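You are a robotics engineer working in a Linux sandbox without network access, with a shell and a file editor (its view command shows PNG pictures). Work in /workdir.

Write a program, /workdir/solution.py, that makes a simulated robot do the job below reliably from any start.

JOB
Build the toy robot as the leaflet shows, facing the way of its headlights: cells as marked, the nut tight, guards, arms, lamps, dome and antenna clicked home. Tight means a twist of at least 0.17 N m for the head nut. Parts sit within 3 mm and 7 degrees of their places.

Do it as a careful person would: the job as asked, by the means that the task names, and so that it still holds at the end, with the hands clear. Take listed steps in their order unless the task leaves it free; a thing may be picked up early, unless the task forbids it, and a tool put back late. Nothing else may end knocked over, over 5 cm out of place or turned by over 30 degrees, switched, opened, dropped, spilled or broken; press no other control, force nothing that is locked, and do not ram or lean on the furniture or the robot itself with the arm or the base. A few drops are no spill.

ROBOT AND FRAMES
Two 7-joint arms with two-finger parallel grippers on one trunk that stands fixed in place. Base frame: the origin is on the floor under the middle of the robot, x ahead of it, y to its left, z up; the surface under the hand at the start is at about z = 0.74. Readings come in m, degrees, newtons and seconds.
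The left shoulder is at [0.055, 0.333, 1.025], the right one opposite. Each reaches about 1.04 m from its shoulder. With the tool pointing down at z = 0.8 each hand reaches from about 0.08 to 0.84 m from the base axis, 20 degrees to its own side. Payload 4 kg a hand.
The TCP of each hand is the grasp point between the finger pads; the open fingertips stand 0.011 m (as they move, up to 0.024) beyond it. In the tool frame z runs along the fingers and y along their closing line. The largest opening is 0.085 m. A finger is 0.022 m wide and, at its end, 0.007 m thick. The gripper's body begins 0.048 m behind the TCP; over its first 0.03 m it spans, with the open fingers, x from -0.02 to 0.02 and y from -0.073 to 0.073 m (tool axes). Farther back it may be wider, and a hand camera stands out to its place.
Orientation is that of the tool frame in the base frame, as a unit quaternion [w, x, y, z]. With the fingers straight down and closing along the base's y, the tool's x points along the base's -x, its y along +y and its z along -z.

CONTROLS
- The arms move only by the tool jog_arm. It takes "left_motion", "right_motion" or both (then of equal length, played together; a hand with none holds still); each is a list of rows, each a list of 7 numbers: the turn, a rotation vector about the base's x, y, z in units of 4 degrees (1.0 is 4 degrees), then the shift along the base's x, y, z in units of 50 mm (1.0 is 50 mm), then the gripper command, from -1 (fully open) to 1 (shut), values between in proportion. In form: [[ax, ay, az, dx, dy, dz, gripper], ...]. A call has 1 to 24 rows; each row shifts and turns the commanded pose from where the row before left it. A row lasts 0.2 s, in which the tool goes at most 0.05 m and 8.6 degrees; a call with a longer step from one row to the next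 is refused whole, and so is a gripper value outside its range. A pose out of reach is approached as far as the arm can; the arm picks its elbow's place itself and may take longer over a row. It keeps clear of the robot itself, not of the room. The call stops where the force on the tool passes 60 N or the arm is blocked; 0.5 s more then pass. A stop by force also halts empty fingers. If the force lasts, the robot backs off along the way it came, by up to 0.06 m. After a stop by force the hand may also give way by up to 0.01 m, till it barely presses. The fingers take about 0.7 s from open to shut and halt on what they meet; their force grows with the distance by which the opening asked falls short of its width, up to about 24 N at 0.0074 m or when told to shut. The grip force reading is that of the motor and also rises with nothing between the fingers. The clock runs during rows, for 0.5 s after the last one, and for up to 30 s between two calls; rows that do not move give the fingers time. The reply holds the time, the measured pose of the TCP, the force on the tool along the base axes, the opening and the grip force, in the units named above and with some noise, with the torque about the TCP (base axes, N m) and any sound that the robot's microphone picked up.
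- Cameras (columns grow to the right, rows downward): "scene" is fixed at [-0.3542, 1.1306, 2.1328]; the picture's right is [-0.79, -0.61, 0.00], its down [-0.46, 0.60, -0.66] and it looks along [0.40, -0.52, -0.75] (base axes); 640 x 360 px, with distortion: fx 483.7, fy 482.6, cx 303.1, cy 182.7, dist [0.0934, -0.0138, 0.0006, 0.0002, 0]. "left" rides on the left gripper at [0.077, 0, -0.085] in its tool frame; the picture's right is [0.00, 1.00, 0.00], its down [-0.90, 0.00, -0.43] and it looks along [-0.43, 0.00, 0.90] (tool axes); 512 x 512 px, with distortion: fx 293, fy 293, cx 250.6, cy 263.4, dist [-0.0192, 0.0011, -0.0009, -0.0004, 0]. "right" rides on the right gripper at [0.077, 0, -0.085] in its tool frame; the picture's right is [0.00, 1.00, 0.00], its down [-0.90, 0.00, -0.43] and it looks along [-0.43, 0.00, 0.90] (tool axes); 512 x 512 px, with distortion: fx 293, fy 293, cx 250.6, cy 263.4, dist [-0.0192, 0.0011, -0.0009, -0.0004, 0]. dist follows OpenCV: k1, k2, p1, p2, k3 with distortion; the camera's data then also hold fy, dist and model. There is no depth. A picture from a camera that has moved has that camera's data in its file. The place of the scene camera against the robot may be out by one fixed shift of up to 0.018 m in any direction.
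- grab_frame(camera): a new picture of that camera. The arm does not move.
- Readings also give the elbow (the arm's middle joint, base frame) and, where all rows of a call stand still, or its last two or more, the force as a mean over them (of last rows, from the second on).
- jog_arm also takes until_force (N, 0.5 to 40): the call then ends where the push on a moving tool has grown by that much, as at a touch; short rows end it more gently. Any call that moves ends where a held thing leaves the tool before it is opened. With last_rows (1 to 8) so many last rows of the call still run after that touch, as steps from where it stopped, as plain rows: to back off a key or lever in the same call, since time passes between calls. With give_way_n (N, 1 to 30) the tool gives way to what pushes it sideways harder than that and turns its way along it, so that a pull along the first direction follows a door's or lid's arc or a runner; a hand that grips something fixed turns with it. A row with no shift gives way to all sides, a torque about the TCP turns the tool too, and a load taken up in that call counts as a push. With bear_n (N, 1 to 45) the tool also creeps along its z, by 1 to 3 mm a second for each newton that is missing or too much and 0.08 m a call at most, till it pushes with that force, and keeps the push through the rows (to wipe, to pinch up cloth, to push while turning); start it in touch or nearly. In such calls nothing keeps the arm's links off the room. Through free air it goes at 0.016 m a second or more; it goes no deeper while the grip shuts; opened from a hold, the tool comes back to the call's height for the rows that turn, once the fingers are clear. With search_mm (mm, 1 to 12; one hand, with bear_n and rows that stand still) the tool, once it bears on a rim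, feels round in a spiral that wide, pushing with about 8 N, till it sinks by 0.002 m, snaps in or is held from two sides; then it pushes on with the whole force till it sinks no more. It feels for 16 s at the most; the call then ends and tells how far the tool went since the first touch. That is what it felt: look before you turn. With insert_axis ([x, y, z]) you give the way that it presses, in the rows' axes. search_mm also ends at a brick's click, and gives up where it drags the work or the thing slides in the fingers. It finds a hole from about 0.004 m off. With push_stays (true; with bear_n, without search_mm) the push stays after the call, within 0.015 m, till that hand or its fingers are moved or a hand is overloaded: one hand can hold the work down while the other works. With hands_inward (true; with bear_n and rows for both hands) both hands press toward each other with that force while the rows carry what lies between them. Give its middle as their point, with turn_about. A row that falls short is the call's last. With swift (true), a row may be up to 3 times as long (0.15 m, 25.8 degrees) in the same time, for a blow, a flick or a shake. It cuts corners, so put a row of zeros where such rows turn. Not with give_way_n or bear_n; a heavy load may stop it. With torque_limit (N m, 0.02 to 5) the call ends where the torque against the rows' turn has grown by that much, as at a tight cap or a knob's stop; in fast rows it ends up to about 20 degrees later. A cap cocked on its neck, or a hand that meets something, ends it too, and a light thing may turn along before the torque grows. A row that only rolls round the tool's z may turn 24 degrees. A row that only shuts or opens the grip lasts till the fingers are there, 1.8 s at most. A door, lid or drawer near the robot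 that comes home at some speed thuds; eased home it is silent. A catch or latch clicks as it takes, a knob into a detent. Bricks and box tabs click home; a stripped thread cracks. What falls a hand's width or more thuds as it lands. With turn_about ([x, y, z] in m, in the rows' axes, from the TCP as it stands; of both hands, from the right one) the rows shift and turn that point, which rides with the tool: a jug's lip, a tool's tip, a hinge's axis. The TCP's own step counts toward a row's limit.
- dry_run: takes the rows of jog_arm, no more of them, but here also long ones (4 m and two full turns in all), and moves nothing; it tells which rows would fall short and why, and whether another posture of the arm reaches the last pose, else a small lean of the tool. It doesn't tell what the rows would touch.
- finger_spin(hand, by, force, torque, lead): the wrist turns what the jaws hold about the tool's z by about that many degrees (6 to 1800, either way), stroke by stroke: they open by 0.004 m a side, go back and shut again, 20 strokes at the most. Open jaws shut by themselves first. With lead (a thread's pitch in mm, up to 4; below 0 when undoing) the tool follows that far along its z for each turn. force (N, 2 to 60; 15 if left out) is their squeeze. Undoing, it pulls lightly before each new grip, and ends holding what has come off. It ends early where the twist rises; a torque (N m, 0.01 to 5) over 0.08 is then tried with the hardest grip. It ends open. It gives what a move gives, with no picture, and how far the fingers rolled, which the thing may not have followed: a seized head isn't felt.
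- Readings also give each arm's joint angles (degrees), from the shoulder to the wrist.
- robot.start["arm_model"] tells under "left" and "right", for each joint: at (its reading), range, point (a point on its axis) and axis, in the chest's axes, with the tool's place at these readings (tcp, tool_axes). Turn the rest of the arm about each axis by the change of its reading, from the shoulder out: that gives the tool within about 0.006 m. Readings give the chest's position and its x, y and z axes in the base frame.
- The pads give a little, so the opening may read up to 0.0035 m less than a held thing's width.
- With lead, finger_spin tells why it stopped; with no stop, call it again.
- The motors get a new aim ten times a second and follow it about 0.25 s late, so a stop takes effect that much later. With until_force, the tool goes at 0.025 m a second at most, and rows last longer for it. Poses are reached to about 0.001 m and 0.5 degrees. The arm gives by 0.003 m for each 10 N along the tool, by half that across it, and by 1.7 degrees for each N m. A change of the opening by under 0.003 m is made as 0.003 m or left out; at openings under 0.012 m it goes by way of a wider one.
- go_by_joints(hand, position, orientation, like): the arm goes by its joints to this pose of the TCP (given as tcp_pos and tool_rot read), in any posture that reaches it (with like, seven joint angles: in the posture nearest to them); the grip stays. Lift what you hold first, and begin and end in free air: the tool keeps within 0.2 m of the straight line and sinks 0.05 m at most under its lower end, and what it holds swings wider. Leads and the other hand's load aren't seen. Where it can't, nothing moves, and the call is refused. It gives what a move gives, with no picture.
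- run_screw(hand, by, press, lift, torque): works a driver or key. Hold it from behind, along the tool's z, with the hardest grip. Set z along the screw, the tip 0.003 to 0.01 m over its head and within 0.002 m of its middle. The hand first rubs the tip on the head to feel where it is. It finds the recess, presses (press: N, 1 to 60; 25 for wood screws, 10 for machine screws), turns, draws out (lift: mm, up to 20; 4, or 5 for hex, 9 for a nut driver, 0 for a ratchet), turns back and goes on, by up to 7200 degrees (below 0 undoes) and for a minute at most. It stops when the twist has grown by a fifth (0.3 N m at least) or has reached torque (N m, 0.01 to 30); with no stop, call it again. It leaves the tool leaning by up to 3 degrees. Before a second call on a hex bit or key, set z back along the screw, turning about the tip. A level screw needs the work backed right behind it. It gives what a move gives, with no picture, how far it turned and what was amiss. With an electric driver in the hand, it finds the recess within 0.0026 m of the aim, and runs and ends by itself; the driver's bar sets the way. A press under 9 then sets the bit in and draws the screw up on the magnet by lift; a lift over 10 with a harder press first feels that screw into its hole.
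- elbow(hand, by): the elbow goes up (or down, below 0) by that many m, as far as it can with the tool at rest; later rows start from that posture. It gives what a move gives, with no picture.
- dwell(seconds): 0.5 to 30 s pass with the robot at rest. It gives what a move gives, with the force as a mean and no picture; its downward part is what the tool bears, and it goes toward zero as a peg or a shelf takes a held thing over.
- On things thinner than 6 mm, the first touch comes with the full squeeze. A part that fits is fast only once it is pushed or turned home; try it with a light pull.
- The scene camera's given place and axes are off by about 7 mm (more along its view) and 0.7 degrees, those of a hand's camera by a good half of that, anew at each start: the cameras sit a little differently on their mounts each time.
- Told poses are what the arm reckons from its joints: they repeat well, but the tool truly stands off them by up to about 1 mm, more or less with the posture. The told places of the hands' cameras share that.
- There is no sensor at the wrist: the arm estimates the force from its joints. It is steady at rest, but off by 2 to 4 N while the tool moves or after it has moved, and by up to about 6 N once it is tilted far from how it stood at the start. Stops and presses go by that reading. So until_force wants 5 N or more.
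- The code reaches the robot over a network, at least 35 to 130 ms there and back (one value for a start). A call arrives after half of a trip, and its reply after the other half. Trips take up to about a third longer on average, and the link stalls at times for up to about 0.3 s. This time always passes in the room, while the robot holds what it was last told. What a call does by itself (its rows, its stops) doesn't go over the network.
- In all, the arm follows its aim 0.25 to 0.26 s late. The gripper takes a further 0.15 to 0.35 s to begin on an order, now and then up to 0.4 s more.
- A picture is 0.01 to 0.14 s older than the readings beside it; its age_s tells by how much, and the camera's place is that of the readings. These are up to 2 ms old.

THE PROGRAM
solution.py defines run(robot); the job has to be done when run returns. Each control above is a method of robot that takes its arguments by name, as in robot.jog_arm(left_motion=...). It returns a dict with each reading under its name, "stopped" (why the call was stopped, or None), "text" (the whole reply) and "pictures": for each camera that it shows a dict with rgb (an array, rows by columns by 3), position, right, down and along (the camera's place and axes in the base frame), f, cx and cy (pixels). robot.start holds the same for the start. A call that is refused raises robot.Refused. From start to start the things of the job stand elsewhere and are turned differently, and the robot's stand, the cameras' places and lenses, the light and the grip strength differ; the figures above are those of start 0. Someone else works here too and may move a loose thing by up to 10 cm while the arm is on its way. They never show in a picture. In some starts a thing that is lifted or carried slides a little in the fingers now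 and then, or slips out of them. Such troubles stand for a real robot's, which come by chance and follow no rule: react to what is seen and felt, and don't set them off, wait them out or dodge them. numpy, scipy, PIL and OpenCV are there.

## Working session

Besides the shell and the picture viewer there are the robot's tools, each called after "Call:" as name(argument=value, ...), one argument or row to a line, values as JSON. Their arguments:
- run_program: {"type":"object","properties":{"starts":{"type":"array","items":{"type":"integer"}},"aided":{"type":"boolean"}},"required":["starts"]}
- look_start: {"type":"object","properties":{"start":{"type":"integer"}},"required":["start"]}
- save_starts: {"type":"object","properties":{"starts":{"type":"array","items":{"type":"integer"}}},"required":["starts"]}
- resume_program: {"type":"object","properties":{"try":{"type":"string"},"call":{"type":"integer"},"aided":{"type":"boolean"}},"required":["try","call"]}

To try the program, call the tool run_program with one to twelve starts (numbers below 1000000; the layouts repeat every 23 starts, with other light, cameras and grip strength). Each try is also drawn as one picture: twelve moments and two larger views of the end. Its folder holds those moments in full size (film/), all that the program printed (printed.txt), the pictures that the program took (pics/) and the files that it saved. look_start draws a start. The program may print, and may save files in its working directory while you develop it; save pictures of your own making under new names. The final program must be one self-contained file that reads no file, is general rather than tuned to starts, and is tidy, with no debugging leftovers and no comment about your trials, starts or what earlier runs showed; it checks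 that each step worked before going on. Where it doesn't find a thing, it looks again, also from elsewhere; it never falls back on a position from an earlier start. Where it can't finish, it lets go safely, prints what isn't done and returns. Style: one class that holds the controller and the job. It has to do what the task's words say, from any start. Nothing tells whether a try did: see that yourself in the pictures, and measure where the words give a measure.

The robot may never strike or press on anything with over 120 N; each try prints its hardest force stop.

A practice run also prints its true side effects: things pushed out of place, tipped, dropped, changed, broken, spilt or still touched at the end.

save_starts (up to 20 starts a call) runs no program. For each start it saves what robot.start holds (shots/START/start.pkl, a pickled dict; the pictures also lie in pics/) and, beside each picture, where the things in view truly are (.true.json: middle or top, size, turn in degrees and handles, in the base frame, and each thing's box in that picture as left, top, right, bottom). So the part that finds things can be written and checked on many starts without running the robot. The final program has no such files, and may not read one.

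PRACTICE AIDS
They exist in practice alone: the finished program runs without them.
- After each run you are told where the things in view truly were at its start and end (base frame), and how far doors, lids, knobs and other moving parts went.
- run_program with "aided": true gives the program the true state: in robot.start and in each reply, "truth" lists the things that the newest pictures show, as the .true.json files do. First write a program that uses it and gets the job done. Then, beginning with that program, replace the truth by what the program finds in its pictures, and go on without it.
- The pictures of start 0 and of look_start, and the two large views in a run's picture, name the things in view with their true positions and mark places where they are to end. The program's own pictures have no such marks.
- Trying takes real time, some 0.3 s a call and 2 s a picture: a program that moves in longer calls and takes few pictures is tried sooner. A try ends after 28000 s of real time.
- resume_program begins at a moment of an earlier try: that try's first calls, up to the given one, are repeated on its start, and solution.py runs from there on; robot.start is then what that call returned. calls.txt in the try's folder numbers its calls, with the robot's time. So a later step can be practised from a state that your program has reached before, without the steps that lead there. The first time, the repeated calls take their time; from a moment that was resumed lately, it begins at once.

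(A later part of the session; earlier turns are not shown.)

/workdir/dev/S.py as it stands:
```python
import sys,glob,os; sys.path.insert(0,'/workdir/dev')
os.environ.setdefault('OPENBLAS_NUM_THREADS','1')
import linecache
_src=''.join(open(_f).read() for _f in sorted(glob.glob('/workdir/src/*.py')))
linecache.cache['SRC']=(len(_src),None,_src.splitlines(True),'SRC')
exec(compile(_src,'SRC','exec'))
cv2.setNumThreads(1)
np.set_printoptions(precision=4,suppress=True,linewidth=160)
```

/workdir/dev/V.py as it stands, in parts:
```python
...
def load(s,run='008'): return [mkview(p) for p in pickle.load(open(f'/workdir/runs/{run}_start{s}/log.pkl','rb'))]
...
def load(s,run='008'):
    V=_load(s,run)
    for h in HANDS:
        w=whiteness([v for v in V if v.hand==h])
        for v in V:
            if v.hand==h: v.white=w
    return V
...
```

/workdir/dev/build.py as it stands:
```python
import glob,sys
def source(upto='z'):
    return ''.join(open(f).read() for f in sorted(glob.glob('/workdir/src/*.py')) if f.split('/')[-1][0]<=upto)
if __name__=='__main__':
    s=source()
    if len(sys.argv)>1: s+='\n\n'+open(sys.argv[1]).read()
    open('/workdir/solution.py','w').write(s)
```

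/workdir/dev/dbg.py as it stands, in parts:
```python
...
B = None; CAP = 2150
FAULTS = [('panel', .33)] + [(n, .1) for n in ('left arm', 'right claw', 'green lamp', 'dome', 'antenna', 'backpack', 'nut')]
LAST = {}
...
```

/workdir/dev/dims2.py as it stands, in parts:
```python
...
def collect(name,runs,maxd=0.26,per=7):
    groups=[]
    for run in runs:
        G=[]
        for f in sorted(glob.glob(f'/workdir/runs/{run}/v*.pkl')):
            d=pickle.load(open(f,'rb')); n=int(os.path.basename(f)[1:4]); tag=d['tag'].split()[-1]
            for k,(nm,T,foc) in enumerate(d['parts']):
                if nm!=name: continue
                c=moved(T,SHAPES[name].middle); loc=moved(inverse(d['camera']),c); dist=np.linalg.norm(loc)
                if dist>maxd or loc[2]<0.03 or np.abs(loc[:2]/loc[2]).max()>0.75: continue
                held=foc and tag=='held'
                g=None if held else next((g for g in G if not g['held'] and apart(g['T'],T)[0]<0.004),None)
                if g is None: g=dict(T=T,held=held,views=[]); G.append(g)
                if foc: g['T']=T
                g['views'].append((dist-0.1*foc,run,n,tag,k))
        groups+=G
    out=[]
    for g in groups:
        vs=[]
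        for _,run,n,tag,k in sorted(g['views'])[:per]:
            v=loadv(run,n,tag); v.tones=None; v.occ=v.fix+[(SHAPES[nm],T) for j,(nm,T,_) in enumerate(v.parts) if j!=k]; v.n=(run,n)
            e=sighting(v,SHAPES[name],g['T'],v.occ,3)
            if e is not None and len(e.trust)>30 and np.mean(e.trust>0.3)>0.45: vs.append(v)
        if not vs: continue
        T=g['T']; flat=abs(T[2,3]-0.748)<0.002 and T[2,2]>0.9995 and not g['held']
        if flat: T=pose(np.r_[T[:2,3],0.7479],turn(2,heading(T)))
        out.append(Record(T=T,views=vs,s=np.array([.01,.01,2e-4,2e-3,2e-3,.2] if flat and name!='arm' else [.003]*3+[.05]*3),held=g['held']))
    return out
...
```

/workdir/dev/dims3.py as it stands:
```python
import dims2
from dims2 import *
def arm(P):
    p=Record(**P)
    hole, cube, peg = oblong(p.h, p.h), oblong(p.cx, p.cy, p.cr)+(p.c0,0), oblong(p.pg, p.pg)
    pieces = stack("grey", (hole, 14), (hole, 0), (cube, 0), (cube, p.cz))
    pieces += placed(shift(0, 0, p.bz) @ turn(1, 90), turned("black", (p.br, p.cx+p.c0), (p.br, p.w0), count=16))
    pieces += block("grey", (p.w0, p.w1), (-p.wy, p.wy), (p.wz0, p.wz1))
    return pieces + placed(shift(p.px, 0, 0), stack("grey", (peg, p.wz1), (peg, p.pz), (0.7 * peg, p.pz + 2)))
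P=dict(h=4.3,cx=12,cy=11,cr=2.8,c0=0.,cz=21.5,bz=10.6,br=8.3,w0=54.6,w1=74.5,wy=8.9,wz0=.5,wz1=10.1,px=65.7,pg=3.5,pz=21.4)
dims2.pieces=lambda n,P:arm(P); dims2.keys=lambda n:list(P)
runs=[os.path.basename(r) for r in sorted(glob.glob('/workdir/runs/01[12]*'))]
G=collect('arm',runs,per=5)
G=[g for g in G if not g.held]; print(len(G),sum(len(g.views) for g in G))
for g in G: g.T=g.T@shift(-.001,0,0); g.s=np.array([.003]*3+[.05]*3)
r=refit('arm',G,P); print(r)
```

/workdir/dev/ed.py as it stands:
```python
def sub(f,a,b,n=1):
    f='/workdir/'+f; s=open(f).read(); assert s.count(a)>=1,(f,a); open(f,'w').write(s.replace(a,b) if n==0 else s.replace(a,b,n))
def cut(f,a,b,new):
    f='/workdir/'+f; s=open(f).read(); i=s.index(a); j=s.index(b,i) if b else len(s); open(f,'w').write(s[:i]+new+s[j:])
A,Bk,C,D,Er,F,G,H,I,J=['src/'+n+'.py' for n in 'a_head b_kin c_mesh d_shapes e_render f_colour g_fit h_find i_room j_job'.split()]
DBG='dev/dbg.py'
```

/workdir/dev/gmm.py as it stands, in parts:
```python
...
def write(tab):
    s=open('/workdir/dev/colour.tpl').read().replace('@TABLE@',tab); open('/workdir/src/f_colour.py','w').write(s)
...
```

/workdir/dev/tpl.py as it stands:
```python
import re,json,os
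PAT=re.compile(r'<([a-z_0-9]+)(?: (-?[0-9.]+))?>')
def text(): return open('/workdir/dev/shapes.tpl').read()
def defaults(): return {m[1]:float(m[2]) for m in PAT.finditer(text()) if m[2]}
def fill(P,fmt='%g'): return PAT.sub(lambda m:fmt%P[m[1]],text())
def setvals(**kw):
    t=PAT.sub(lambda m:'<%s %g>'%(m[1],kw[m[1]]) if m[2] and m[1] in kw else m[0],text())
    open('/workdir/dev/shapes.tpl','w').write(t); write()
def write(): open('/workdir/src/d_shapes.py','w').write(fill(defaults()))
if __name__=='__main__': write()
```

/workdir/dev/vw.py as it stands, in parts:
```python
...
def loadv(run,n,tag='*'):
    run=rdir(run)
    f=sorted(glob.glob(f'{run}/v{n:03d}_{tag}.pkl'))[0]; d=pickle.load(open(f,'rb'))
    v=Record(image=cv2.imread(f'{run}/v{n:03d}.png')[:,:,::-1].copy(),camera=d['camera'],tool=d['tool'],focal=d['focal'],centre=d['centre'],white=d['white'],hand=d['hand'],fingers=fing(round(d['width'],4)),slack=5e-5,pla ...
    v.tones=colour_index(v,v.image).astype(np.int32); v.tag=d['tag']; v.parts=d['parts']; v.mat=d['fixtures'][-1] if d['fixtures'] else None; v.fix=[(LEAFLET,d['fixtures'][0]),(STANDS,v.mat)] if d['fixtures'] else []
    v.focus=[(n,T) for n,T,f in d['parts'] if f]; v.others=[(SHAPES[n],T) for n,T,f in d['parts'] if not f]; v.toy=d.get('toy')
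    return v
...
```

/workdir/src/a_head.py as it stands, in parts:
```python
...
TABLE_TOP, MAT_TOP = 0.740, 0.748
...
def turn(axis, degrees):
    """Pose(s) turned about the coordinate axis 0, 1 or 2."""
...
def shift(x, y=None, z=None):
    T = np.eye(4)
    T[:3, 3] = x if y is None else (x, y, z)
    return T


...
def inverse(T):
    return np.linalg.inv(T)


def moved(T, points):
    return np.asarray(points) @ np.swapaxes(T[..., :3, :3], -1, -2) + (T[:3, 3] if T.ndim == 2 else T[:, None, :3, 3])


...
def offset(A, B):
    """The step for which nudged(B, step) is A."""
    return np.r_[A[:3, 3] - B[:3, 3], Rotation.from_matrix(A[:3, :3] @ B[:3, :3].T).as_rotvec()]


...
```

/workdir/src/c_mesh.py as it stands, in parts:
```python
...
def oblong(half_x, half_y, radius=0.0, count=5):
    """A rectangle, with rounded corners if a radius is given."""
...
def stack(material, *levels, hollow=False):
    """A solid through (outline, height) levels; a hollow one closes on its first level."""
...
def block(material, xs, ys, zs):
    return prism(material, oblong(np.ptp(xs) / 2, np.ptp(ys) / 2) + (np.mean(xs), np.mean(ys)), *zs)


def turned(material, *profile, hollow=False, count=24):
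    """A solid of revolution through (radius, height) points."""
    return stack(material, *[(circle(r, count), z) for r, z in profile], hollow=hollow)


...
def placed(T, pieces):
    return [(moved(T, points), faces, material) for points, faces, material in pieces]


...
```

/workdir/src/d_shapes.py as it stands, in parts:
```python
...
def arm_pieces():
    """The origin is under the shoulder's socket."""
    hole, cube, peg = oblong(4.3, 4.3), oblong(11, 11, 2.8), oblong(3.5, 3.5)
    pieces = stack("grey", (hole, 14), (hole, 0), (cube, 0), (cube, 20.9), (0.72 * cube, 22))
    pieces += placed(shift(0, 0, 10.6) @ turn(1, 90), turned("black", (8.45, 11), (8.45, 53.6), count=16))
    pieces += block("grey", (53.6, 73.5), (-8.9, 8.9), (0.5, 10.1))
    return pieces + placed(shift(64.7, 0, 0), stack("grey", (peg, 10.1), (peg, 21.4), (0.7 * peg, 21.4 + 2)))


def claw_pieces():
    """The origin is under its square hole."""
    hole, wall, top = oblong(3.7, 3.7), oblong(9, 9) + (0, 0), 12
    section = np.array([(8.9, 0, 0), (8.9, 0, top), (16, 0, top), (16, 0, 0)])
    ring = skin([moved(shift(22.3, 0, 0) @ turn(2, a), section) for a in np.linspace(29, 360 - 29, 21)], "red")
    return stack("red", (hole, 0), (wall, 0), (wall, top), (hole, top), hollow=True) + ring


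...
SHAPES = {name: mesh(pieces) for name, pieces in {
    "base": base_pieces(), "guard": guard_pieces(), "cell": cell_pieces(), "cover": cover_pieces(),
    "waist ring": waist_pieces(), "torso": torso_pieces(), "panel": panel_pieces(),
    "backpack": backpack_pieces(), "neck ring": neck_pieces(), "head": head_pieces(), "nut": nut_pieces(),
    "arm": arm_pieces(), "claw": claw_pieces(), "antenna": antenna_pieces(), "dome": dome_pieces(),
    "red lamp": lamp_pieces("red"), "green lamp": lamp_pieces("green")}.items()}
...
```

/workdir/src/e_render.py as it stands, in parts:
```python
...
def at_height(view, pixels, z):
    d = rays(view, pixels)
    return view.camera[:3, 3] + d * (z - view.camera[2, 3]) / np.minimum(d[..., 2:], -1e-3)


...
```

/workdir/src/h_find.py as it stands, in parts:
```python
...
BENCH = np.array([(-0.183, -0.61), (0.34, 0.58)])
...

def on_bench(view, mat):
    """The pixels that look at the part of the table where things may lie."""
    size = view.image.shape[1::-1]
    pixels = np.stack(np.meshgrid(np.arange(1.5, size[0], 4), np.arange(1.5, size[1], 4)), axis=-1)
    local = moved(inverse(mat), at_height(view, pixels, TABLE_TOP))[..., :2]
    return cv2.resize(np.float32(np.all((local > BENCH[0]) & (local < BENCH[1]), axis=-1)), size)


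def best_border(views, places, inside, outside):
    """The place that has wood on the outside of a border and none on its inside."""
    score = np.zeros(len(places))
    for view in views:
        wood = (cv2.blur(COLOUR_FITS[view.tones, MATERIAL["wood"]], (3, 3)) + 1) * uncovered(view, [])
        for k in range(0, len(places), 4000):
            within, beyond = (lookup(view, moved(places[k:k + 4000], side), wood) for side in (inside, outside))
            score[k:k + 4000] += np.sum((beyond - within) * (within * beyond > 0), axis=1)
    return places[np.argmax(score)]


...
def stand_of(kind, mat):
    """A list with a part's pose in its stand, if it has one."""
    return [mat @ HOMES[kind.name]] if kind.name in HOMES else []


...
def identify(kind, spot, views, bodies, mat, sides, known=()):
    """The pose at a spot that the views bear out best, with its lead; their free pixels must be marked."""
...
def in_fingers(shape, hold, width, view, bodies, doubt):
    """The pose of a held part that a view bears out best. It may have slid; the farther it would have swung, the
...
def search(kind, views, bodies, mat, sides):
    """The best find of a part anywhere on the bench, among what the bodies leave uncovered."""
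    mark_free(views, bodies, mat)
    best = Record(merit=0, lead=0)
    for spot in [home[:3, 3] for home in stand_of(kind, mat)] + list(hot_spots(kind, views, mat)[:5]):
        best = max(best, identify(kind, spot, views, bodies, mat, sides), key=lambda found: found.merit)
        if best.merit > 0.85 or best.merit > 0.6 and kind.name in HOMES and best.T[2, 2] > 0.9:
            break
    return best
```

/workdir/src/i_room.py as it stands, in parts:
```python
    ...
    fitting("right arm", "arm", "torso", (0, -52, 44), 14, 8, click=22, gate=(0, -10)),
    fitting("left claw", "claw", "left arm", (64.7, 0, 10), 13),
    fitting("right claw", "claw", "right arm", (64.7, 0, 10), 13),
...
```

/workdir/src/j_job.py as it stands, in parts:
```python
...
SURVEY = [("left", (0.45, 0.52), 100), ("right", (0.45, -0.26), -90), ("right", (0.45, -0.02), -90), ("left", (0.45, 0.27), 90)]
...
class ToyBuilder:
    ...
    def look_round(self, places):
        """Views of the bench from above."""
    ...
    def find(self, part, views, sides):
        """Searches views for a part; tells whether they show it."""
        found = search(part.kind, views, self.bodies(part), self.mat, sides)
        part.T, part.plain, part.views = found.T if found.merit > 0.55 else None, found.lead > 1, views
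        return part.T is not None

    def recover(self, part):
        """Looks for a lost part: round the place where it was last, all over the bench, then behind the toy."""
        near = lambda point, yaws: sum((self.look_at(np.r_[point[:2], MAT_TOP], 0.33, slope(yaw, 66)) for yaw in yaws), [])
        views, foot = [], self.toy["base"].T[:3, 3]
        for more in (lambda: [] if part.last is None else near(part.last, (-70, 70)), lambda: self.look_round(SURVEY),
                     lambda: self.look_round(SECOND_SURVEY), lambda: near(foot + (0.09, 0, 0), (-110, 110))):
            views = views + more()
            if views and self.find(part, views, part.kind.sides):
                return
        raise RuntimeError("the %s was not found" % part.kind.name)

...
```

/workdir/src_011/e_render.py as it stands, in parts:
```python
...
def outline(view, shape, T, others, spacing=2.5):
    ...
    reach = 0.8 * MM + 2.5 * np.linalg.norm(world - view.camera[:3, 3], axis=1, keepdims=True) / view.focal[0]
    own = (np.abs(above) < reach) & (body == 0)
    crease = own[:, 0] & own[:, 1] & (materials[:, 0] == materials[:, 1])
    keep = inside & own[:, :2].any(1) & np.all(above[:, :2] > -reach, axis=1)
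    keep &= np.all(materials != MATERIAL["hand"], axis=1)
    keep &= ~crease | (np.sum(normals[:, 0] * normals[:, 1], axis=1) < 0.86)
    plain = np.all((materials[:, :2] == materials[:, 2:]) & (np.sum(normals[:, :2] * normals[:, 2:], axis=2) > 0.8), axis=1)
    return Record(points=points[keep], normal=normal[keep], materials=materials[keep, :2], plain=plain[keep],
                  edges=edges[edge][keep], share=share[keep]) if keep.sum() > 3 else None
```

```bash
cd /workdir; sed -n '/^def outline/,/^$/p' src/e_render.py; sed -n '/^def mesh/,/^$/p' src/c_mesh.py
```

```text
def outline(view, shape, T, others, spacing=2.5):
    """Points on the visible edges of a shape, with the materials to their two sides."""
    box = window(view, shape, T, 5)
    if box is None:
        return None
    eye = moved(inverse(T), view.camera[:3, 3])
    facing = np.sum(shape.normals * (eye - shape.points[shape.faces[:, 0]]), axis=1)[shape.beside] > 0
    edges = shape.edges[(facing[:, 0] != facing[:, 1]) | (shape.sharp & facing[:, 0])]
    ends, depth = project(view, moved(T, shape.points[edges]))
    along = ends[:, 1] - ends[:, 0]
    length = np.minimum(np.linalg.norm(along, axis=1), 900) * (depth.min(1) > 0.02) / spacing
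    reached = np.r_[0, np.cumsum(length)]
    edge, tick = spans(np.ceil(reached[:-1]).astype(int), np.ceil(reached[1:]).astype(int) - 1)
    share = ((tick - reached[edge]) / length[edge])[:, None]
    points = (1 - share) * shape.points[edges[edge, 0]] + share * shape.points[edges[edge, 1]]
    world = moved(T, points)
    normal = unit(along[edge])[:, ::-1] * (1, -1)
    probes = project(view, world)[0][:, None] + np.array([-1.3, 1.3, -3.0, 3.0])[:, None] * normal[:, None]
    probes = np.round(probes).astype(int) - box[:2]
    inside = np.all((probes >= 0) & (probes < box[2:] - box[:2]), axis=(1, 2))
    drawn = render(view, [(shape, T)] + others, box)
    face = drawn.face[tuple(np.clip(probes, 0, box[2:] - box[:2] - 1)[..., ::-1].transpose(2, 0, 1))]
    normals, materials, body = drawn.normals[face], drawn.materials[face], drawn.body[face]
    above = np.sum(normals * world[:, None], axis=2) - drawn.levels[face]
    reach = 0.8 * MM + 2.5 * np.linalg.norm(world - view.camera[:3, 3], axis=1, keepdims=True) / view.focal[0]
    own = (np.abs(above) < reach) & (body == 0)
    crease = own[:, 0] & own[:, 1] & (materials[:, 0] == materials[:, 1])
    keep = inside & own[:, :2].any(1) & np.all(above[:, :2] > -reach, axis=1)
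    keep &= np.all(materials != MATERIAL["hand"], axis=1)
    keep &= ~crease | (np.sum(normals[:, 0] * normals[:, 1], axis=1) < 0.86)
    plain = np.all((materials[:, :2] == materials[:, 2:]) & (np.sum(normals[:, :2] * normals[:, 2:], axis=2) > 0.8), axis=1)
    return Record(points=points[keep], normal=normal[keep], materials=materials[keep, :2], plain=plain[keep],
                  spacing=spacing) if keep.sum() > 3 else None

def mesh(pieces, spacing=2.5):
    """Triangles, edges and surface points of the pieces, in metres."""
    starts = np.cumsum([0] + [len(p[0]) for p in pieces])
    points = np.concatenate([p[0] for p in pieces]) * MM
    faces = np.concatenate([p[1] + s for p, s in zip(pieces, starts)])
    materials = np.concatenate([np.full(len(p[1]), p[2]) for p in pieces])
    a, b, c = points[faces].transpose(1, 0, 2)
    normals = unit(np.cross(b - a, c - a) / MM ** 2)
    ends = np.sort(np.stack([faces, np.roll(faces, -1, axis=1)], axis=2).reshape(-1, 2), axis=1)
    order = np.lexsort(ends.T)
    edges, beside = ends[order[::2]], (order // 3).reshape(-1, 2)
    bend = angle(normals[beside[:, 0]], normals[beside[:, 1]])
    rng = np.random.default_rng(0)
    area = np.linalg.norm(np.cross(b - a, c - a), axis=1) / 2
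    which = rng.choice(len(faces), int(6 * area.sum() / (spacing * MM) ** 2), p=area / area.sum())
    inner = np.einsum("nk,nkj->nj", rng.dirichlet((1, 1, 1), len(which)), points[faces[which]])
    rims = points[edges[bend > 40]]
    rims = (rims[:, :1] + np.linspace(0, 1, 24)[:, None] * (rims[:, 1:] - rims[:, :1])).reshape(-1, 3)
    cloud = np.concatenate([rims, inner])
    cloud = cloud[np.unique(np.round(cloud / (spacing * MM)), axis=0, return_index=True)[1]]
    corners = points[np.unique(faces)]
    centre = (corners.min(0) + corners.max(0)) / 2
    return Record(points=points, faces=faces, materials=materials, normals=normals, cloud=cloud,
                  edges=edges[bend > 1], beside=beside[bend > 1], sharp=bend[bend > 1] > 33,
                  corners=corners, middle=inner.mean(0), centre=centre, radius=np.linalg.norm(corners - centre, axis=1).max())
```

```bash
cd /workdir/dev; python - <<'E'
s=open('S.py').read()
if 'share=share' not in s:
    s=s.replace("linecache.cache","_src=_src.replace('return Record(points=points[keep], normal','return Record(share=share[keep], edges=edges[edge][keep], points=points[keep], normal')\nlinecache.cache")
    open('S.py','w').write(s)
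s=open('dims2.py').read().replace("v.tones=None; ","")
open('dims2.py','w').write(s)
E
./py dims3.py
```

```text
23 70
arm 23 70 in 0.80 h 4.3>4.38(0.9) cx 12>12.11 cy 11>11.03 cr 2.8>3.20 c0 0>1.06(0.4) cz 21.5>21.09 bz 10.6>10.23 br 8.3>8.29 w0 54.6>54.35(0.4) w1 74.5>74.12(0.4) wy 8.9>8.79 wz0 0.5>0.29 wz1 10.1>9.68 px 65.7>65.40(0.4) pg 3.5>3.43 pz 21.4>20.96
{'h': np.float64(4.3843453737266165), 'cx': np.float64(12.114225723113604), 'cy': np.float64(11.025229932066596), 'cr': np.float64(3.1993926276420708), 'c0': np.float64(1.0636053013363653), 'cz': np.float64(21.0897540032635), 'bz': np.float64(10.234028480576718), 'br': np.float64(8.288211984873183), 'w0': np.float64(54.34930494773159), 'w1': np.float64(74.11593372473307), 'wy': np.float64(8.787576059004692), 'wz0': np.float64(0.2915558384059126), 'wz1': np.float64(9.683723211282647), 'px': np.float64(65.39920860457659), 'pg': np.float64(3.4306126070994702), 'pz': np.float64(20.958894330332594)}
```

```bash
cd /workdir/dev; cat > t9.py <<'E'
from vw import *
import json
for run in ('012_start98','012_start113'):
  for f in sorted(glob.glob(f'/workdir/runs/{run}/v*.pkl'))[::-1][:12]:
    t=pickle.load(open(f,'rb'))['truth']
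    if t and any('claw' in str(x) for x in t) and any('arm' in str(x) for x in t):
        for x in t:
            if any(k in str(x) for k in ('arm','claw','torso','head')): print({k:v for k,v in x.items() if k not in ('box','boxes')})
        break
E
./py t9.py
```

```text
{'name': 'robot torso', 'centre': [0.418, 0.139, 0.874], 'size': [0.126, 0.062, 0.068], 'yaw': -88.0, 'tilt': 0, 'foot_top_z': [0.84, 0.908]}
{'name': 'robot head', 'centre': [0.418, 0.139, 0.942], 'size': [0.09, 0.046, 0.044], 'yaw': -90.0, 'tilt': 0, 'foot_top_z': [0.92, 0.964]}
{'name': 'robot claw', 'centre': [0.338, 0.189, 0.9], 'size': [0.032, 0.046, 0.012], 'yaw': -88.0, 'tilt': 2, 'foot_top_z': [0.893, 0.907]}
{'name': 'robot claw', 'centre': [0.342, 0.084, 0.9], 'size': [0.032, 0.046, 0.012], 'yaw': -88.0, 'tilt': 3, 'foot_top_z': [0.893, 0.907]}
{'name': 'head nut', 'centre': [0.418, 0.14, 0.967], 'size': [0.025, 0.025, 0.018], 'yaw': 87.0, 'tilt': 0, 'foot_top_z': [0.958, 0.976]}
{'name': 'robot arm', 'centre': [0.389, 0.086, 0.896], 'size': [0.022, 0.085, 0.023], 'yaw': -88.0, 'tilt': 0, 'foot_top_z': [0.884, 0.907]}
{'name': 'robot torso', 'centre': [0.562, -0.044, 0.874], 'size': [0.126, 0.062, 0.068], 'yaw': 87.0, 'tilt': 0, 'foot_top_z': [0.84, 0.908]}
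{'name': 'robot head', 'centre': [0.562, -0.044, 0.942], 'size': [0.09, 0.046, 0.044], 'yaw': 87.0, 'tilt': 0, 'foot_top_z': [0.92, 0.964]}
{'name': 'robot claw', 'centre': [0.637, -0.101, 0.9], 'size': [0.032, 0.046, 0.012], 'yaw': 87.0, 'tilt': 3, 'foot_top_z': [0.893, 0.907]}
{'name': 'robot claw', 'centre': [0.643, 0.003, 0.9], 'size': [0.032, 0.046, 0.012], 'yaw': 87.0, 'tilt': 3, 'foot_top_z': [0.893, 0.907]}
{'name': 'head nut', 'centre': [0.562, -0.044, 0.967], 'size': [0.025, 0.025, 0.018], 'yaw': 140.0, 'tilt': 0, 'foot_top_z': [0.958, 0.976]}
{'name': 'robot arm', 'centre': [0.596, 0.006, 0.896], 'size': [0.022, 0.085, 0.023], 'yaw': 87.0, 'tilt': 0, 'foot_top_z': [0.884, 0.907]}
```

```bash
cd /workdir/dev; cat > e6.py <<'E'
from ed import *
cut(D,'    hole, cube, peg = oblong(4.3, 4.3)','def claw_pieces','''    hole, cube, peg = oblong(4.3, 4.3), oblong(12.1, 11, 3.2), oblong(3.45, 3.45)
    pieces = stack("grey", (hole, 14), (hole, 0), (cube, 0), (cube, 21.3))
    pieces += placed(shift(0, 0, 10.5) @ turn(1, 90), turned("black", (8.3, 12.1), (8.3, 53.3), count=16))
    pieces += block("grey", (53.3, 73.1), (-8.8, 8.8), (0.5, 10))
    return pieces + placed(shift(64.3, 0, 0), stack("grey", (peg, 10), (peg, 21.2), (0.7 * peg, 23.2)))


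''')
sub(I,'(64.7, 0, 10)','(64.2, 0, 10)',0)
E
python e6.py; cat h7.py
```

```text
from vw import *
out=[]
for f in sorted(glob.glob(f'/workdir/runs/{sys.argv[1]}*/v*_held.pkl')):
    run,n=f.split('/')[-2],int(f.split('/')[-1][1:4]); v=loadv(run,n,'held')
    if not v.focus: continue
    name,T=v.focus[0]; t=time.time(); sh=SHAPES[name]
    r=in_fingers(sh,inverse(T)@v.tool,v.width,v,v.fix+v.others,False)
    d=offset(r.T,T); dc=(moved(r.T,sh.centre)-moved(T,sh.centre))@v.tool[:3,:3]*1000; a=np.degrees(d[3:]@v.tool[:3,:3])
    out.append((run,n,name,r.T,r.merit,r.merit))
    if np.abs(dc).max()>1.5 or np.abs(a).max()>3 or r.merit<.8: print(run[9:],n,name,dc.round(1),a.round(0),'merit %.2f m %.2f sh %.2f sc %.0f t %.1f'%(r.merit,r.match,r.share,r.score,time.time()-t),flush=True)
pickle.dump(out,open('h3_held%s.pkl'%sys.argv[1],'wb'))
import collections
for k in KINDS: 
    m=[o[4] for o in out if o[2]==k]
    if m: print(k,len(m),np.percentile(m,(10,50,90)).round(2),end='; ')
```

```bash
cd /workdir/dev; cat > h11.py <<'E'
from vw import *
name0=sys.argv[1]
for r in sys.argv[2:]:
  last=-9
  for f in sorted(glob.glob(f'/workdir/runs/{r}*/v*_held.pkl')):
    run,n=f.split('/')[-2],int(f.split('/')[-1][1:4]); d=pickle.load(open(f,'rb'))
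    if [x[0] for x in d['parts'] if x[2]]!=[name0] or d.get('hold0') is None: continue
    v=loadv(run,n,'held'); sh=SHAPES[name0]
    if n!=last+1: hold=first=d['hold0']; print(); print(run[4:],end=' ')
    last=n; r_=in_fingers(sh,hold,v.width,v,v.fix+v.others,True); hold=inverse(r_.T)@v.tool
    dd=offset(inverse(hold),inverse(first))
    print('v%d [%.1f %.1f %.1f|%.1f] m%.2f'%(n,*dd[:3]*1000,np.degrees(dd[4]),r_.merit),end='  ',flush=True)
E
./py h11.py arm 012 011
```

```text
start113 v60 [-1.3 -0.0 4.6|-3.4] m1.02  v61 [-1.1 0.1 3.1|-2.0] m1.06  v62 [-0.5 0.0 -2.6|3.2] m1.04  v63 [-0.5 -0.0 -3.0|3.5] m1.03  v64 [-0.3 0.0 -3.5|3.8] m1.03  v65 [-0.4 -0.0 -3.1|3.7] m1.01  v66 [-0.4 -0.0 -3.3|3.7] m1.04  v67 [-0.4 -0.1 -3.3|3.8] m1.03  v68 [-0.2 -0.1 -3.8|4.1] m1.05  
start113 v73 [-1.7 -0.5 0.9|0.1] m1.05  v74 [-2.1 -0.5 1.5|-0.3] m1.06  v75 [-2.3 -0.4 1.8|-0.4] m0.97  
start98 v67 [-1.4 -0.2 0.2|-0.0] m1.01  v68 [-1.5 -0.2 0.3|0.0] m0.99  v69 [-1.3 -0.3 0.1|0.3] m0.98  
start98 v74 [-0.2 -0.0 0.2|-0.2] m1.01  v75 [-0.3 -0.2 0.5|-0.2] m1.00  v76 [4.0 0.2 -12.7|15.2] m1.02  v77 [3.9 0.0 -12.7|15.2] m1.05  
start98 v80 [-0.6 -0.2 2.0|-3.4] m1.01  v81 [-0.7 -0.1 2.3|-3.6] m1.00  v82 [3.7 0.1 -8.8|9.9] m0.97  v83 [4.2 0.1 -10.6|11.5] m1.02  v84 [5.0 0.2 -14.0|15.1] m1.04  
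```

```bash
cd /workdir/dev; python lg.py 012_start95 panel -v | cut -c1-200 | head -60;  python lg.py 012_start100 backpack -v | cut -c1-200 | head -24
```

```text
##### 012_start95
faults ['panel']
survey t=67 cpu=28 base [0.63 0.06] 2 missing [] unsure [green lamp]
== panel  #330 t=618 cpu=149
 take panel right cost 4.0 lean 18/18 open 15 at [0.42 0.15 0.75] up 0->1 tip [-0. -18. 45.]
 v42 inspect [-0.7 0.3 0.5 | 0.1 0.3 -0.0] m=1.06 lead 0.0 0.2 plain 
 INJECTED DROP z=979
 #345 t=649 {} F=[1.4 0.4 -1. ] z=979.7 w=16.0 | heard: thud
 !! (the panel slipped out of the fingers) <genexpr>, call
== panel  #347 t=652 cpu=153
 RECOVER panel [0.5 0.04 0.91]
 recovered [0.42 0.15 0.75] merit 0.58
 study panel
 v45 inspect False m=-0.11 lead -8.4 -11.9 UNSURE 
 !! (the panel is not where it was) inspect, inspect
== panel  #362 t=812 cpu=182
 RECOVER panel [0.43 0.15 0.78]
 recovered [0.63 0.13 0.75] merit 0.62
 study panel
 v48 inspect False m=0.38 lead -0.3 0.0 UNSURE 
 !! (the panel is not where it was) inspect, inspect
== panel  #379 t=848 cpu=187
 RECOVER panel [0.61 0.1 0.75]
 recovered [0.32 -0.3 0.74] merit 0.76
 study panel
 v55 inspect [-2.6 -0.4 1.1 | -0.4 0.8 0.3] m=0.68 lead 0.7 0.2 UNSURE 
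 v56 inspect [2.0 0.5 -0.7 | -0.3 1.2 0.0] m=0.69 lead 0.8 0.8 UNSURE 
 v57 inspect [0.1 0.2 0.2 | -0.1 0.2 -0.0] m=0.46 lead -3.3 0.2 UNSURE 
 take panel TO HAND right cost 5.9 lean 10/43 open 58 at [0.32 -0.3 0.74] up 90->50 tip [-1. 0. 12.]
 v58 inspect [-1.9 2.2 0.7 | 0.5 -0.0 -0.5] m=0.60 lead 0.7 0.7 UNSURE 
 !! (the fingers missed the panel) take, grasp
== panel  #435 t=969 cpu=203
 study panel
 v59 inspect [-0.4 -56.1 0.8 | 0.7 -1.5 -179.6] m=0.65 lead 0.7 UNSURE 
 v60 inspect [2.5 56.7 -1.7 | 0.6 -2.7 -179.8] m=0.67 lead 1.1 1.2 plain 
 take panel TO HAND right cost 6.2 lean 10/58 open 58 at [0.32 -0.29 0.74] up 90->50 tip [-1. 0. 30.]
 v61 inspect [-1.1 -0.6 0.1 | -0.1 0.6 0.1] m=0.49 lead 0.3 1.3 plain 
 !! (the fingers missed the panel) take, grasp
== panel  #456 t=1009 cpu=208
 !! (no hand can fit the panel as it lies) [fetch]
##### 012_start100
faults ['backpack']
survey t=68 cpu=73 base [0.57 0.09] 180 missing [] unsure [head, panel]
== backpack  #336 t=703 cpu=139
 take backpack left cost 1.7 lean 25/9 open 47 at [0.38 -0.27 0.75] up 19->1 tip [-6. 0. 23.]
 v44 inspect [1.0 1.4 0.8 | 0.3 -0.3 0.6] m=0.94 lead 3.3 4.8 plain 
 INJECTED DROP z=866
 #358 t=780 dwell {seconds: 0.5} F=[0.1 1.4 -3.6] z=865.6 w=48.0 | heard: thud
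 !! (the backpack slipped out of the fingers) <genexpr>, call
== backpack  #359 t=781 cpu=201
 RECOVER backpack [0.39 -0.18 0.83]
 recovered [0.33 0.41 0.76] merit 0.65
 study backpack
 v51 inspect [-3.8 -12.4 1.7 | -0.6 -5.4 0.1] m=0.54 lead -3.6 -8.5 UNSURE 
 v52 inspect [2.7 1.2 -0.3 | 0.4 0.3 0.1] m=0.49 lead -6.3 -11.2 UNSURE 
 v53 inspect False m=0.48 lead -7.6 -14.0 UNSURE 
 !! (the backpack is not where it was) inspect, inspect
== backpack  #403 t=868 cpu=213
 RECOVER backpack [0.33 0.42 0.75]
 !! (the backpack was not found) recover, recover
```

```bash
cd /workdir/dev; cat > e7.py <<'E'
from ed import *
cut(H,'        best = max(best, identify(kind, spot, views, bodies, mat, sides)','        if best.merit > 0.85 or','''        found = identify(kind, spot, views, bodies, mat, sides)
        if found.score > 0 and within_bench(mat, moved(found.T, kind.shape.middle)):
            best = max(best, found, key=lambda found: found.merit)
''')
cut(H,'def on_bench(','def best_border','''def within_bench(mat, points):
    """Whether points are over the part of the table where things may lie."""
    local = moved(inverse(mat), points)[..., :2]
    return np.all((local > BENCH[0]) & (local < BENCH[1]), axis=-1)


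def on_bench(view, mat):
    size = view.image.shape[1::-1]
    pixels = np.stack(np.meshgrid(np.arange(1.5, size[0], 4), np.arange(1.5, size[1], 4)), axis=-1)
    return cv2.resize(np.float32(within_bench(mat, at_height(view, pixels, TABLE_TOP))), size)


''')
sub(J,'''        """Searches views for a part; tells whether they show it."""''','''        """Searches views for a part; gives the merit of the find, or zero."""''')
sub(J,'''        return part.T is not None

    def recover''','''        return found.merit * (part.T is not None)

    def recover''')
sub(J,'''            if views and self.find(part, views, part.kind.sides):
                return
        raise RuntimeError("the %s was not found" % part.kind.name)''','''            if views and self.find(part, views, part.kind.sides) > 0.8:
                break
        if part.T is None:
            raise RuntimeError("the %s was not found" % part.kind.name)''')
sub(DBG,"FAULTS = [('panel', .33)]","FAULTS = [('panel', .25)]")
E
python e7.py; cat d1.py | head -40; python build.py dbg.py; python lint.py
```

```text
from c1 import *
def homes(mat):
    return {'panel':mat@shift(*np.r_[PANEL_SLOT,0]*MM)@turn(2,180),'antenna':mat@shift(*np.r_[ANTENNA_BLOCK,0]*MM)}
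def detect(s,run='008',verbose=True):
    V=load(s,run); t=time.time()
    for v in V: v.tones=colour_index(v,v.image).astype(np.int32)
    calibrate(V,[],(28,20,12,6,3))
    mat=find_mat(V); t1=time.time()-t
    lf=find_leaflet(V,mat.T); t2=time.time()-t
    B=[(LEAFLET,lf.T),(STANDS,mat.T),(LEAFLET_FOOT,lf.T)]; out=[]
    for name,k in [(n,k) for n,k in KINDS.items() for _ in range(k.count)]:
        t3=time.time()
        F=[search(k,V,B,mat.T,k.common)]
        if name=='base':
            m=Record(shape=SHAPES[name],T=F[0].T,prior=certainty([.02,.02,.0001],[.02,.02,5]))
            M=calibrate(V,[m],(8,6,4,3,2,1.5)); F[0].T=m.T
            mat=fit(MAT, mat.T, certainty((0.01, 0.01, 1e-4), (0.02, 0.02, 2)), V, [(m.shape,m.T)], (3, 2)); B[1]=(STANDS,mat.T)
        for f in F: f.name=name; f.time=time.time()-t3; B.append((SHAPES[name],f.T)); out.append(f); f.views=None
    print(s,'mat %.2f leaflet %.2f t %.1f'%(mat.match,lf.match,time.time()-t),' '.join('%s:%.2f/%.1f'%(f.name[:4],f.merit,f.lead) for f in out if f.merit<.95 or f.lead<1))
    old=pickle.load(open(f'det{s}.pkl','rb'))[2]
    for f in out:
        k=KINDS[f.name]; o=min([o for o in old if o.name==f.name],key=lambda o:apart(o.T,f.T)[0]); d=np.linalg.norm(moved(o.T,k.shape.centre)-moved(f.T,k.shape.centre)); a=min(difference(k,o.T,f.T),difference(k,o.T@k.reversal,f.T))
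        if d>.002 or a>8: print('   differs',f.name,'%.0f mm %.0f deg up %.0f was %.0f lead %.1f'%(d*1000,a,angle(f.T[:3,2],UP),angle(o.T[:3,2],UP),f.lead))
    return V,mat,lf,out,B
def sheet(V,out,B,size=150):
    ims=[]
    for f in out:
        sh=SHAPES[f.name]; c=moved(f.T,sh.middle)
        def q(v):
            uv,d=project(v,c); return d+(9 if uv.min()<20 or uv.max()>490 or uncovered(v,[])[int(uv[1]),int(uv[0])]<1 else 0)
        v=min(V,key=q)
        ims.append(label(draw(v,[(sh,f.T)],size=size,others=[b for b in B if b[1] is not f.T],half=sh.radius*1.2+.004),'%s %.2f %.2f'%(f.name[:5],f.merit,f.match)))
    return ims
if __name__=='__main__':
    for s in map(int,sys.argv[1:]): detect(s)
unused local axis in relaxed
unused local elbow in skeleton
unused local wrist in skeleton
unused local count in turned
unused local radius in cap
unused local bottom in cap
unused local height in cap
unused local T in placed
unused local piece in lambda
unused local name in genexpr
unused local k in lambda
unused local k in lambda
unused local T in lambda
unused local k in lambda
unused local T in lambda
unused local k in lambda
unused local k in lambda
unused local T in lambda
unused local T in lambda
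unused local k in lambda
unused local T in lambda
unused local section in claw_pieces
unused local shape in fit
unused local bodies in fit
unused local reach in fit
unused local bodies in calibrate
unused local pivot in identify
unused local joints in room_round
unused local spacing in box_points
unused local direction in exits
unused local leg in route
unused local spot in landings
unused local degrees in landings
unused local tips in landings
unused local parent in seats
unused local distance in back_off
unused local but in bodies
unused local kind in loose
unused local parked in room
unused local point in look_at
unused local distance in look_at
unused local directions in look_at
unused local room in look_at
unused local axis in study
unused local turns in study
unused local rest in lambda
unused globals ['kind_of', 'rolled', 'run']
classes ['ToyBuilder']
unused method __init__
fields never read ['box', 'step']
self attrs never set []
longest line 145 lines 2291
```

```bash
cd /workdir/dev; (./py d1.py 0 2 3 6 7 9 > o1.txt 2>&1 & ./py d1.py 10 11 12 14 16 20 > o2.txt 2>&1; wait); cat o1.txt o2.txt
```

```text
0 mat 0.78 leaflet 0.76 t 21.3 pane:0.93/2.0
   differs arm 6 mm 6 deg up 4 was 9 lead 4.1
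   differs arm 3 mm 1 deg up 14 was 15 lead 4.5
   differs cell 3 mm 7 deg up 89 was 96 lead 15.0
   differs green lamp 2 mm 87 deg up 89 was 2 lead 1.9
2 mat 0.80 leaflet 0.72 t 20.6 pane:0.90/1.0
   differs green lamp 3 mm 90 deg up 90 was 0 lead 1.1
3 mat 0.86 leaflet 0.80 t 19.5 pane:0.79/1.1 gree:1.02/0.7
   differs arm 2 mm 0 deg up 90 was 90 lead 3.3
   differs claw 3 mm 1 deg up 1 was 1 lead 12.3
   differs green lamp 3 mm 88 deg up 89 was 1 lead 0.7
6 mat 0.91 leaflet 0.79 t 20.2 pane:0.75/1.4 back:1.06/0.2
   differs head 3 mm 5 deg up 11 was 11 lead 6.2
   differs backpack 1 mm 180 deg up 89 was 91 lead 0.2
7 mat 0.83 leaflet 0.77 t 20.5 pane:0.66/0.2 back:1.10/0.1
   differs guard 2 mm 1 deg up 1 was 1 lead 21.2
   differs backpack 0 mm 180 deg up 90 was 90 lead 0.1
   differs red lamp 3 mm 179 deg up 89 was 90 lead 1.3
9 mat 0.83 leaflet 0.70 t 18.5 head:1.07/0.5 pane:0.82/1.6
   differs head 7 mm 2 deg up 0 was 2 lead 0.5
   differs cell 2 mm 1 deg up 101 was 101 lead 12.3
   differs claw 2 mm 1 deg up 11 was 11 lead 18.2
   differs red lamp 2 mm 90 deg up 90 was 2 lead 2.3
10 mat 0.81 leaflet 0.65 t 18.1 head:0.98/0.1 pane:0.80/1.3 nut:0.99/0.6 gree:1.13/0.9 red :1.03/0.4
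   differs head 1 mm 180 deg up 9 was 9 lead 0.1
   differs arm 5 mm 2 deg up 5 was 7 lead 6.6
   differs nut 2 mm 97 deg up 90 was 89 lead 0.6
   differs red lamp 4 mm 90 deg up 90 was 0 lead 0.4
11 mat 0.83 leaflet 0.81 t 19.6 pane:0.77/0.9 nut:0.99/0.7
   differs head 3 mm 1 deg up 13 was 13 lead 1.0
   differs arm 3 mm 4 deg up 1 was 4 lead 4.7
   differs nut 3 mm 168 deg up 92 was 87 lead 0.7
   differs green lamp 2 mm 178 deg up 89 was 90 lead 1.2
   differs red lamp 2 mm 179 deg up 90 was 90 lead 1.9
12 mat 0.85 leaflet 0.61 t 19.9 pane:0.78/1.8 back:1.14/0.8
   differs arm 2 mm 1 deg up 4 was 5 lead 4.3
   differs green lamp 3 mm 166 deg up 90 was 76 lead 1.6
14 mat 0.78 leaflet 0.84 t 19.0 
   differs base 0 mm 180 deg up 0 was 0 lead 2.2
   differs arm 2 mm 92 deg up 8 was 93 lead 4.7
   differs cell 3 mm 1 deg up 73 was 73 lead 11.7
   differs nut 3 mm 178 deg up 91 was 89 lead 1.9
16 mat 0.76 leaflet 0.60 t 20.3 pane:0.76/2.0 nut:0.98/0.2
   differs arm 4 mm 86 deg up 1 was 85 lead 6.3
   differs arm 2 mm 0 deg up 0 was 1 lead 4.4
   differs nut 4 mm 178 deg up 91 was 88 lead 0.2
20 mat 0.81 leaflet 0.81 t 20.0 head:1.01/0.7 pane:0.68/0.5 back:1.13/0.6
   differs arm 2 mm 2 deg up 8 was 9 lead 3.5
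```

```bash
cd /workdir/dev; cat > e8.py <<'E'
from ed import *
sub(J,'''        for more in (lambda: [] if part.last is None else near(part.last, (-70, 70)), lambda: self.look_round(SURVEY),
''','''        spots = [home[:3, 3] for home in stand_of(part.kind, self.mat)] if part.last is None else [part.last]
        for more in (lambda: sum((near(spot, (-70, 70)) for spot in spots), []), lambda: self.look_round(SURVEY),
''')
E
python e8.py; python build.py dbg.py; free -m; cat /sys/fs/cgroup/memory.max 2>/dev/null; (while true; do echo "$(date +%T) $(free -m | awk '/Mem/{print $3}') $(ps -eo rss,cmd | grep -c '[p]ython')"; sleep 60; done > /workdir/dev/mem.txt 2>&1 &) ; echo ok
```

```text
               total        used        free      shared  buff/cache   available
Mem:            3984         347        3376          13         487        3637
Swap:              0           0           0
ok
```

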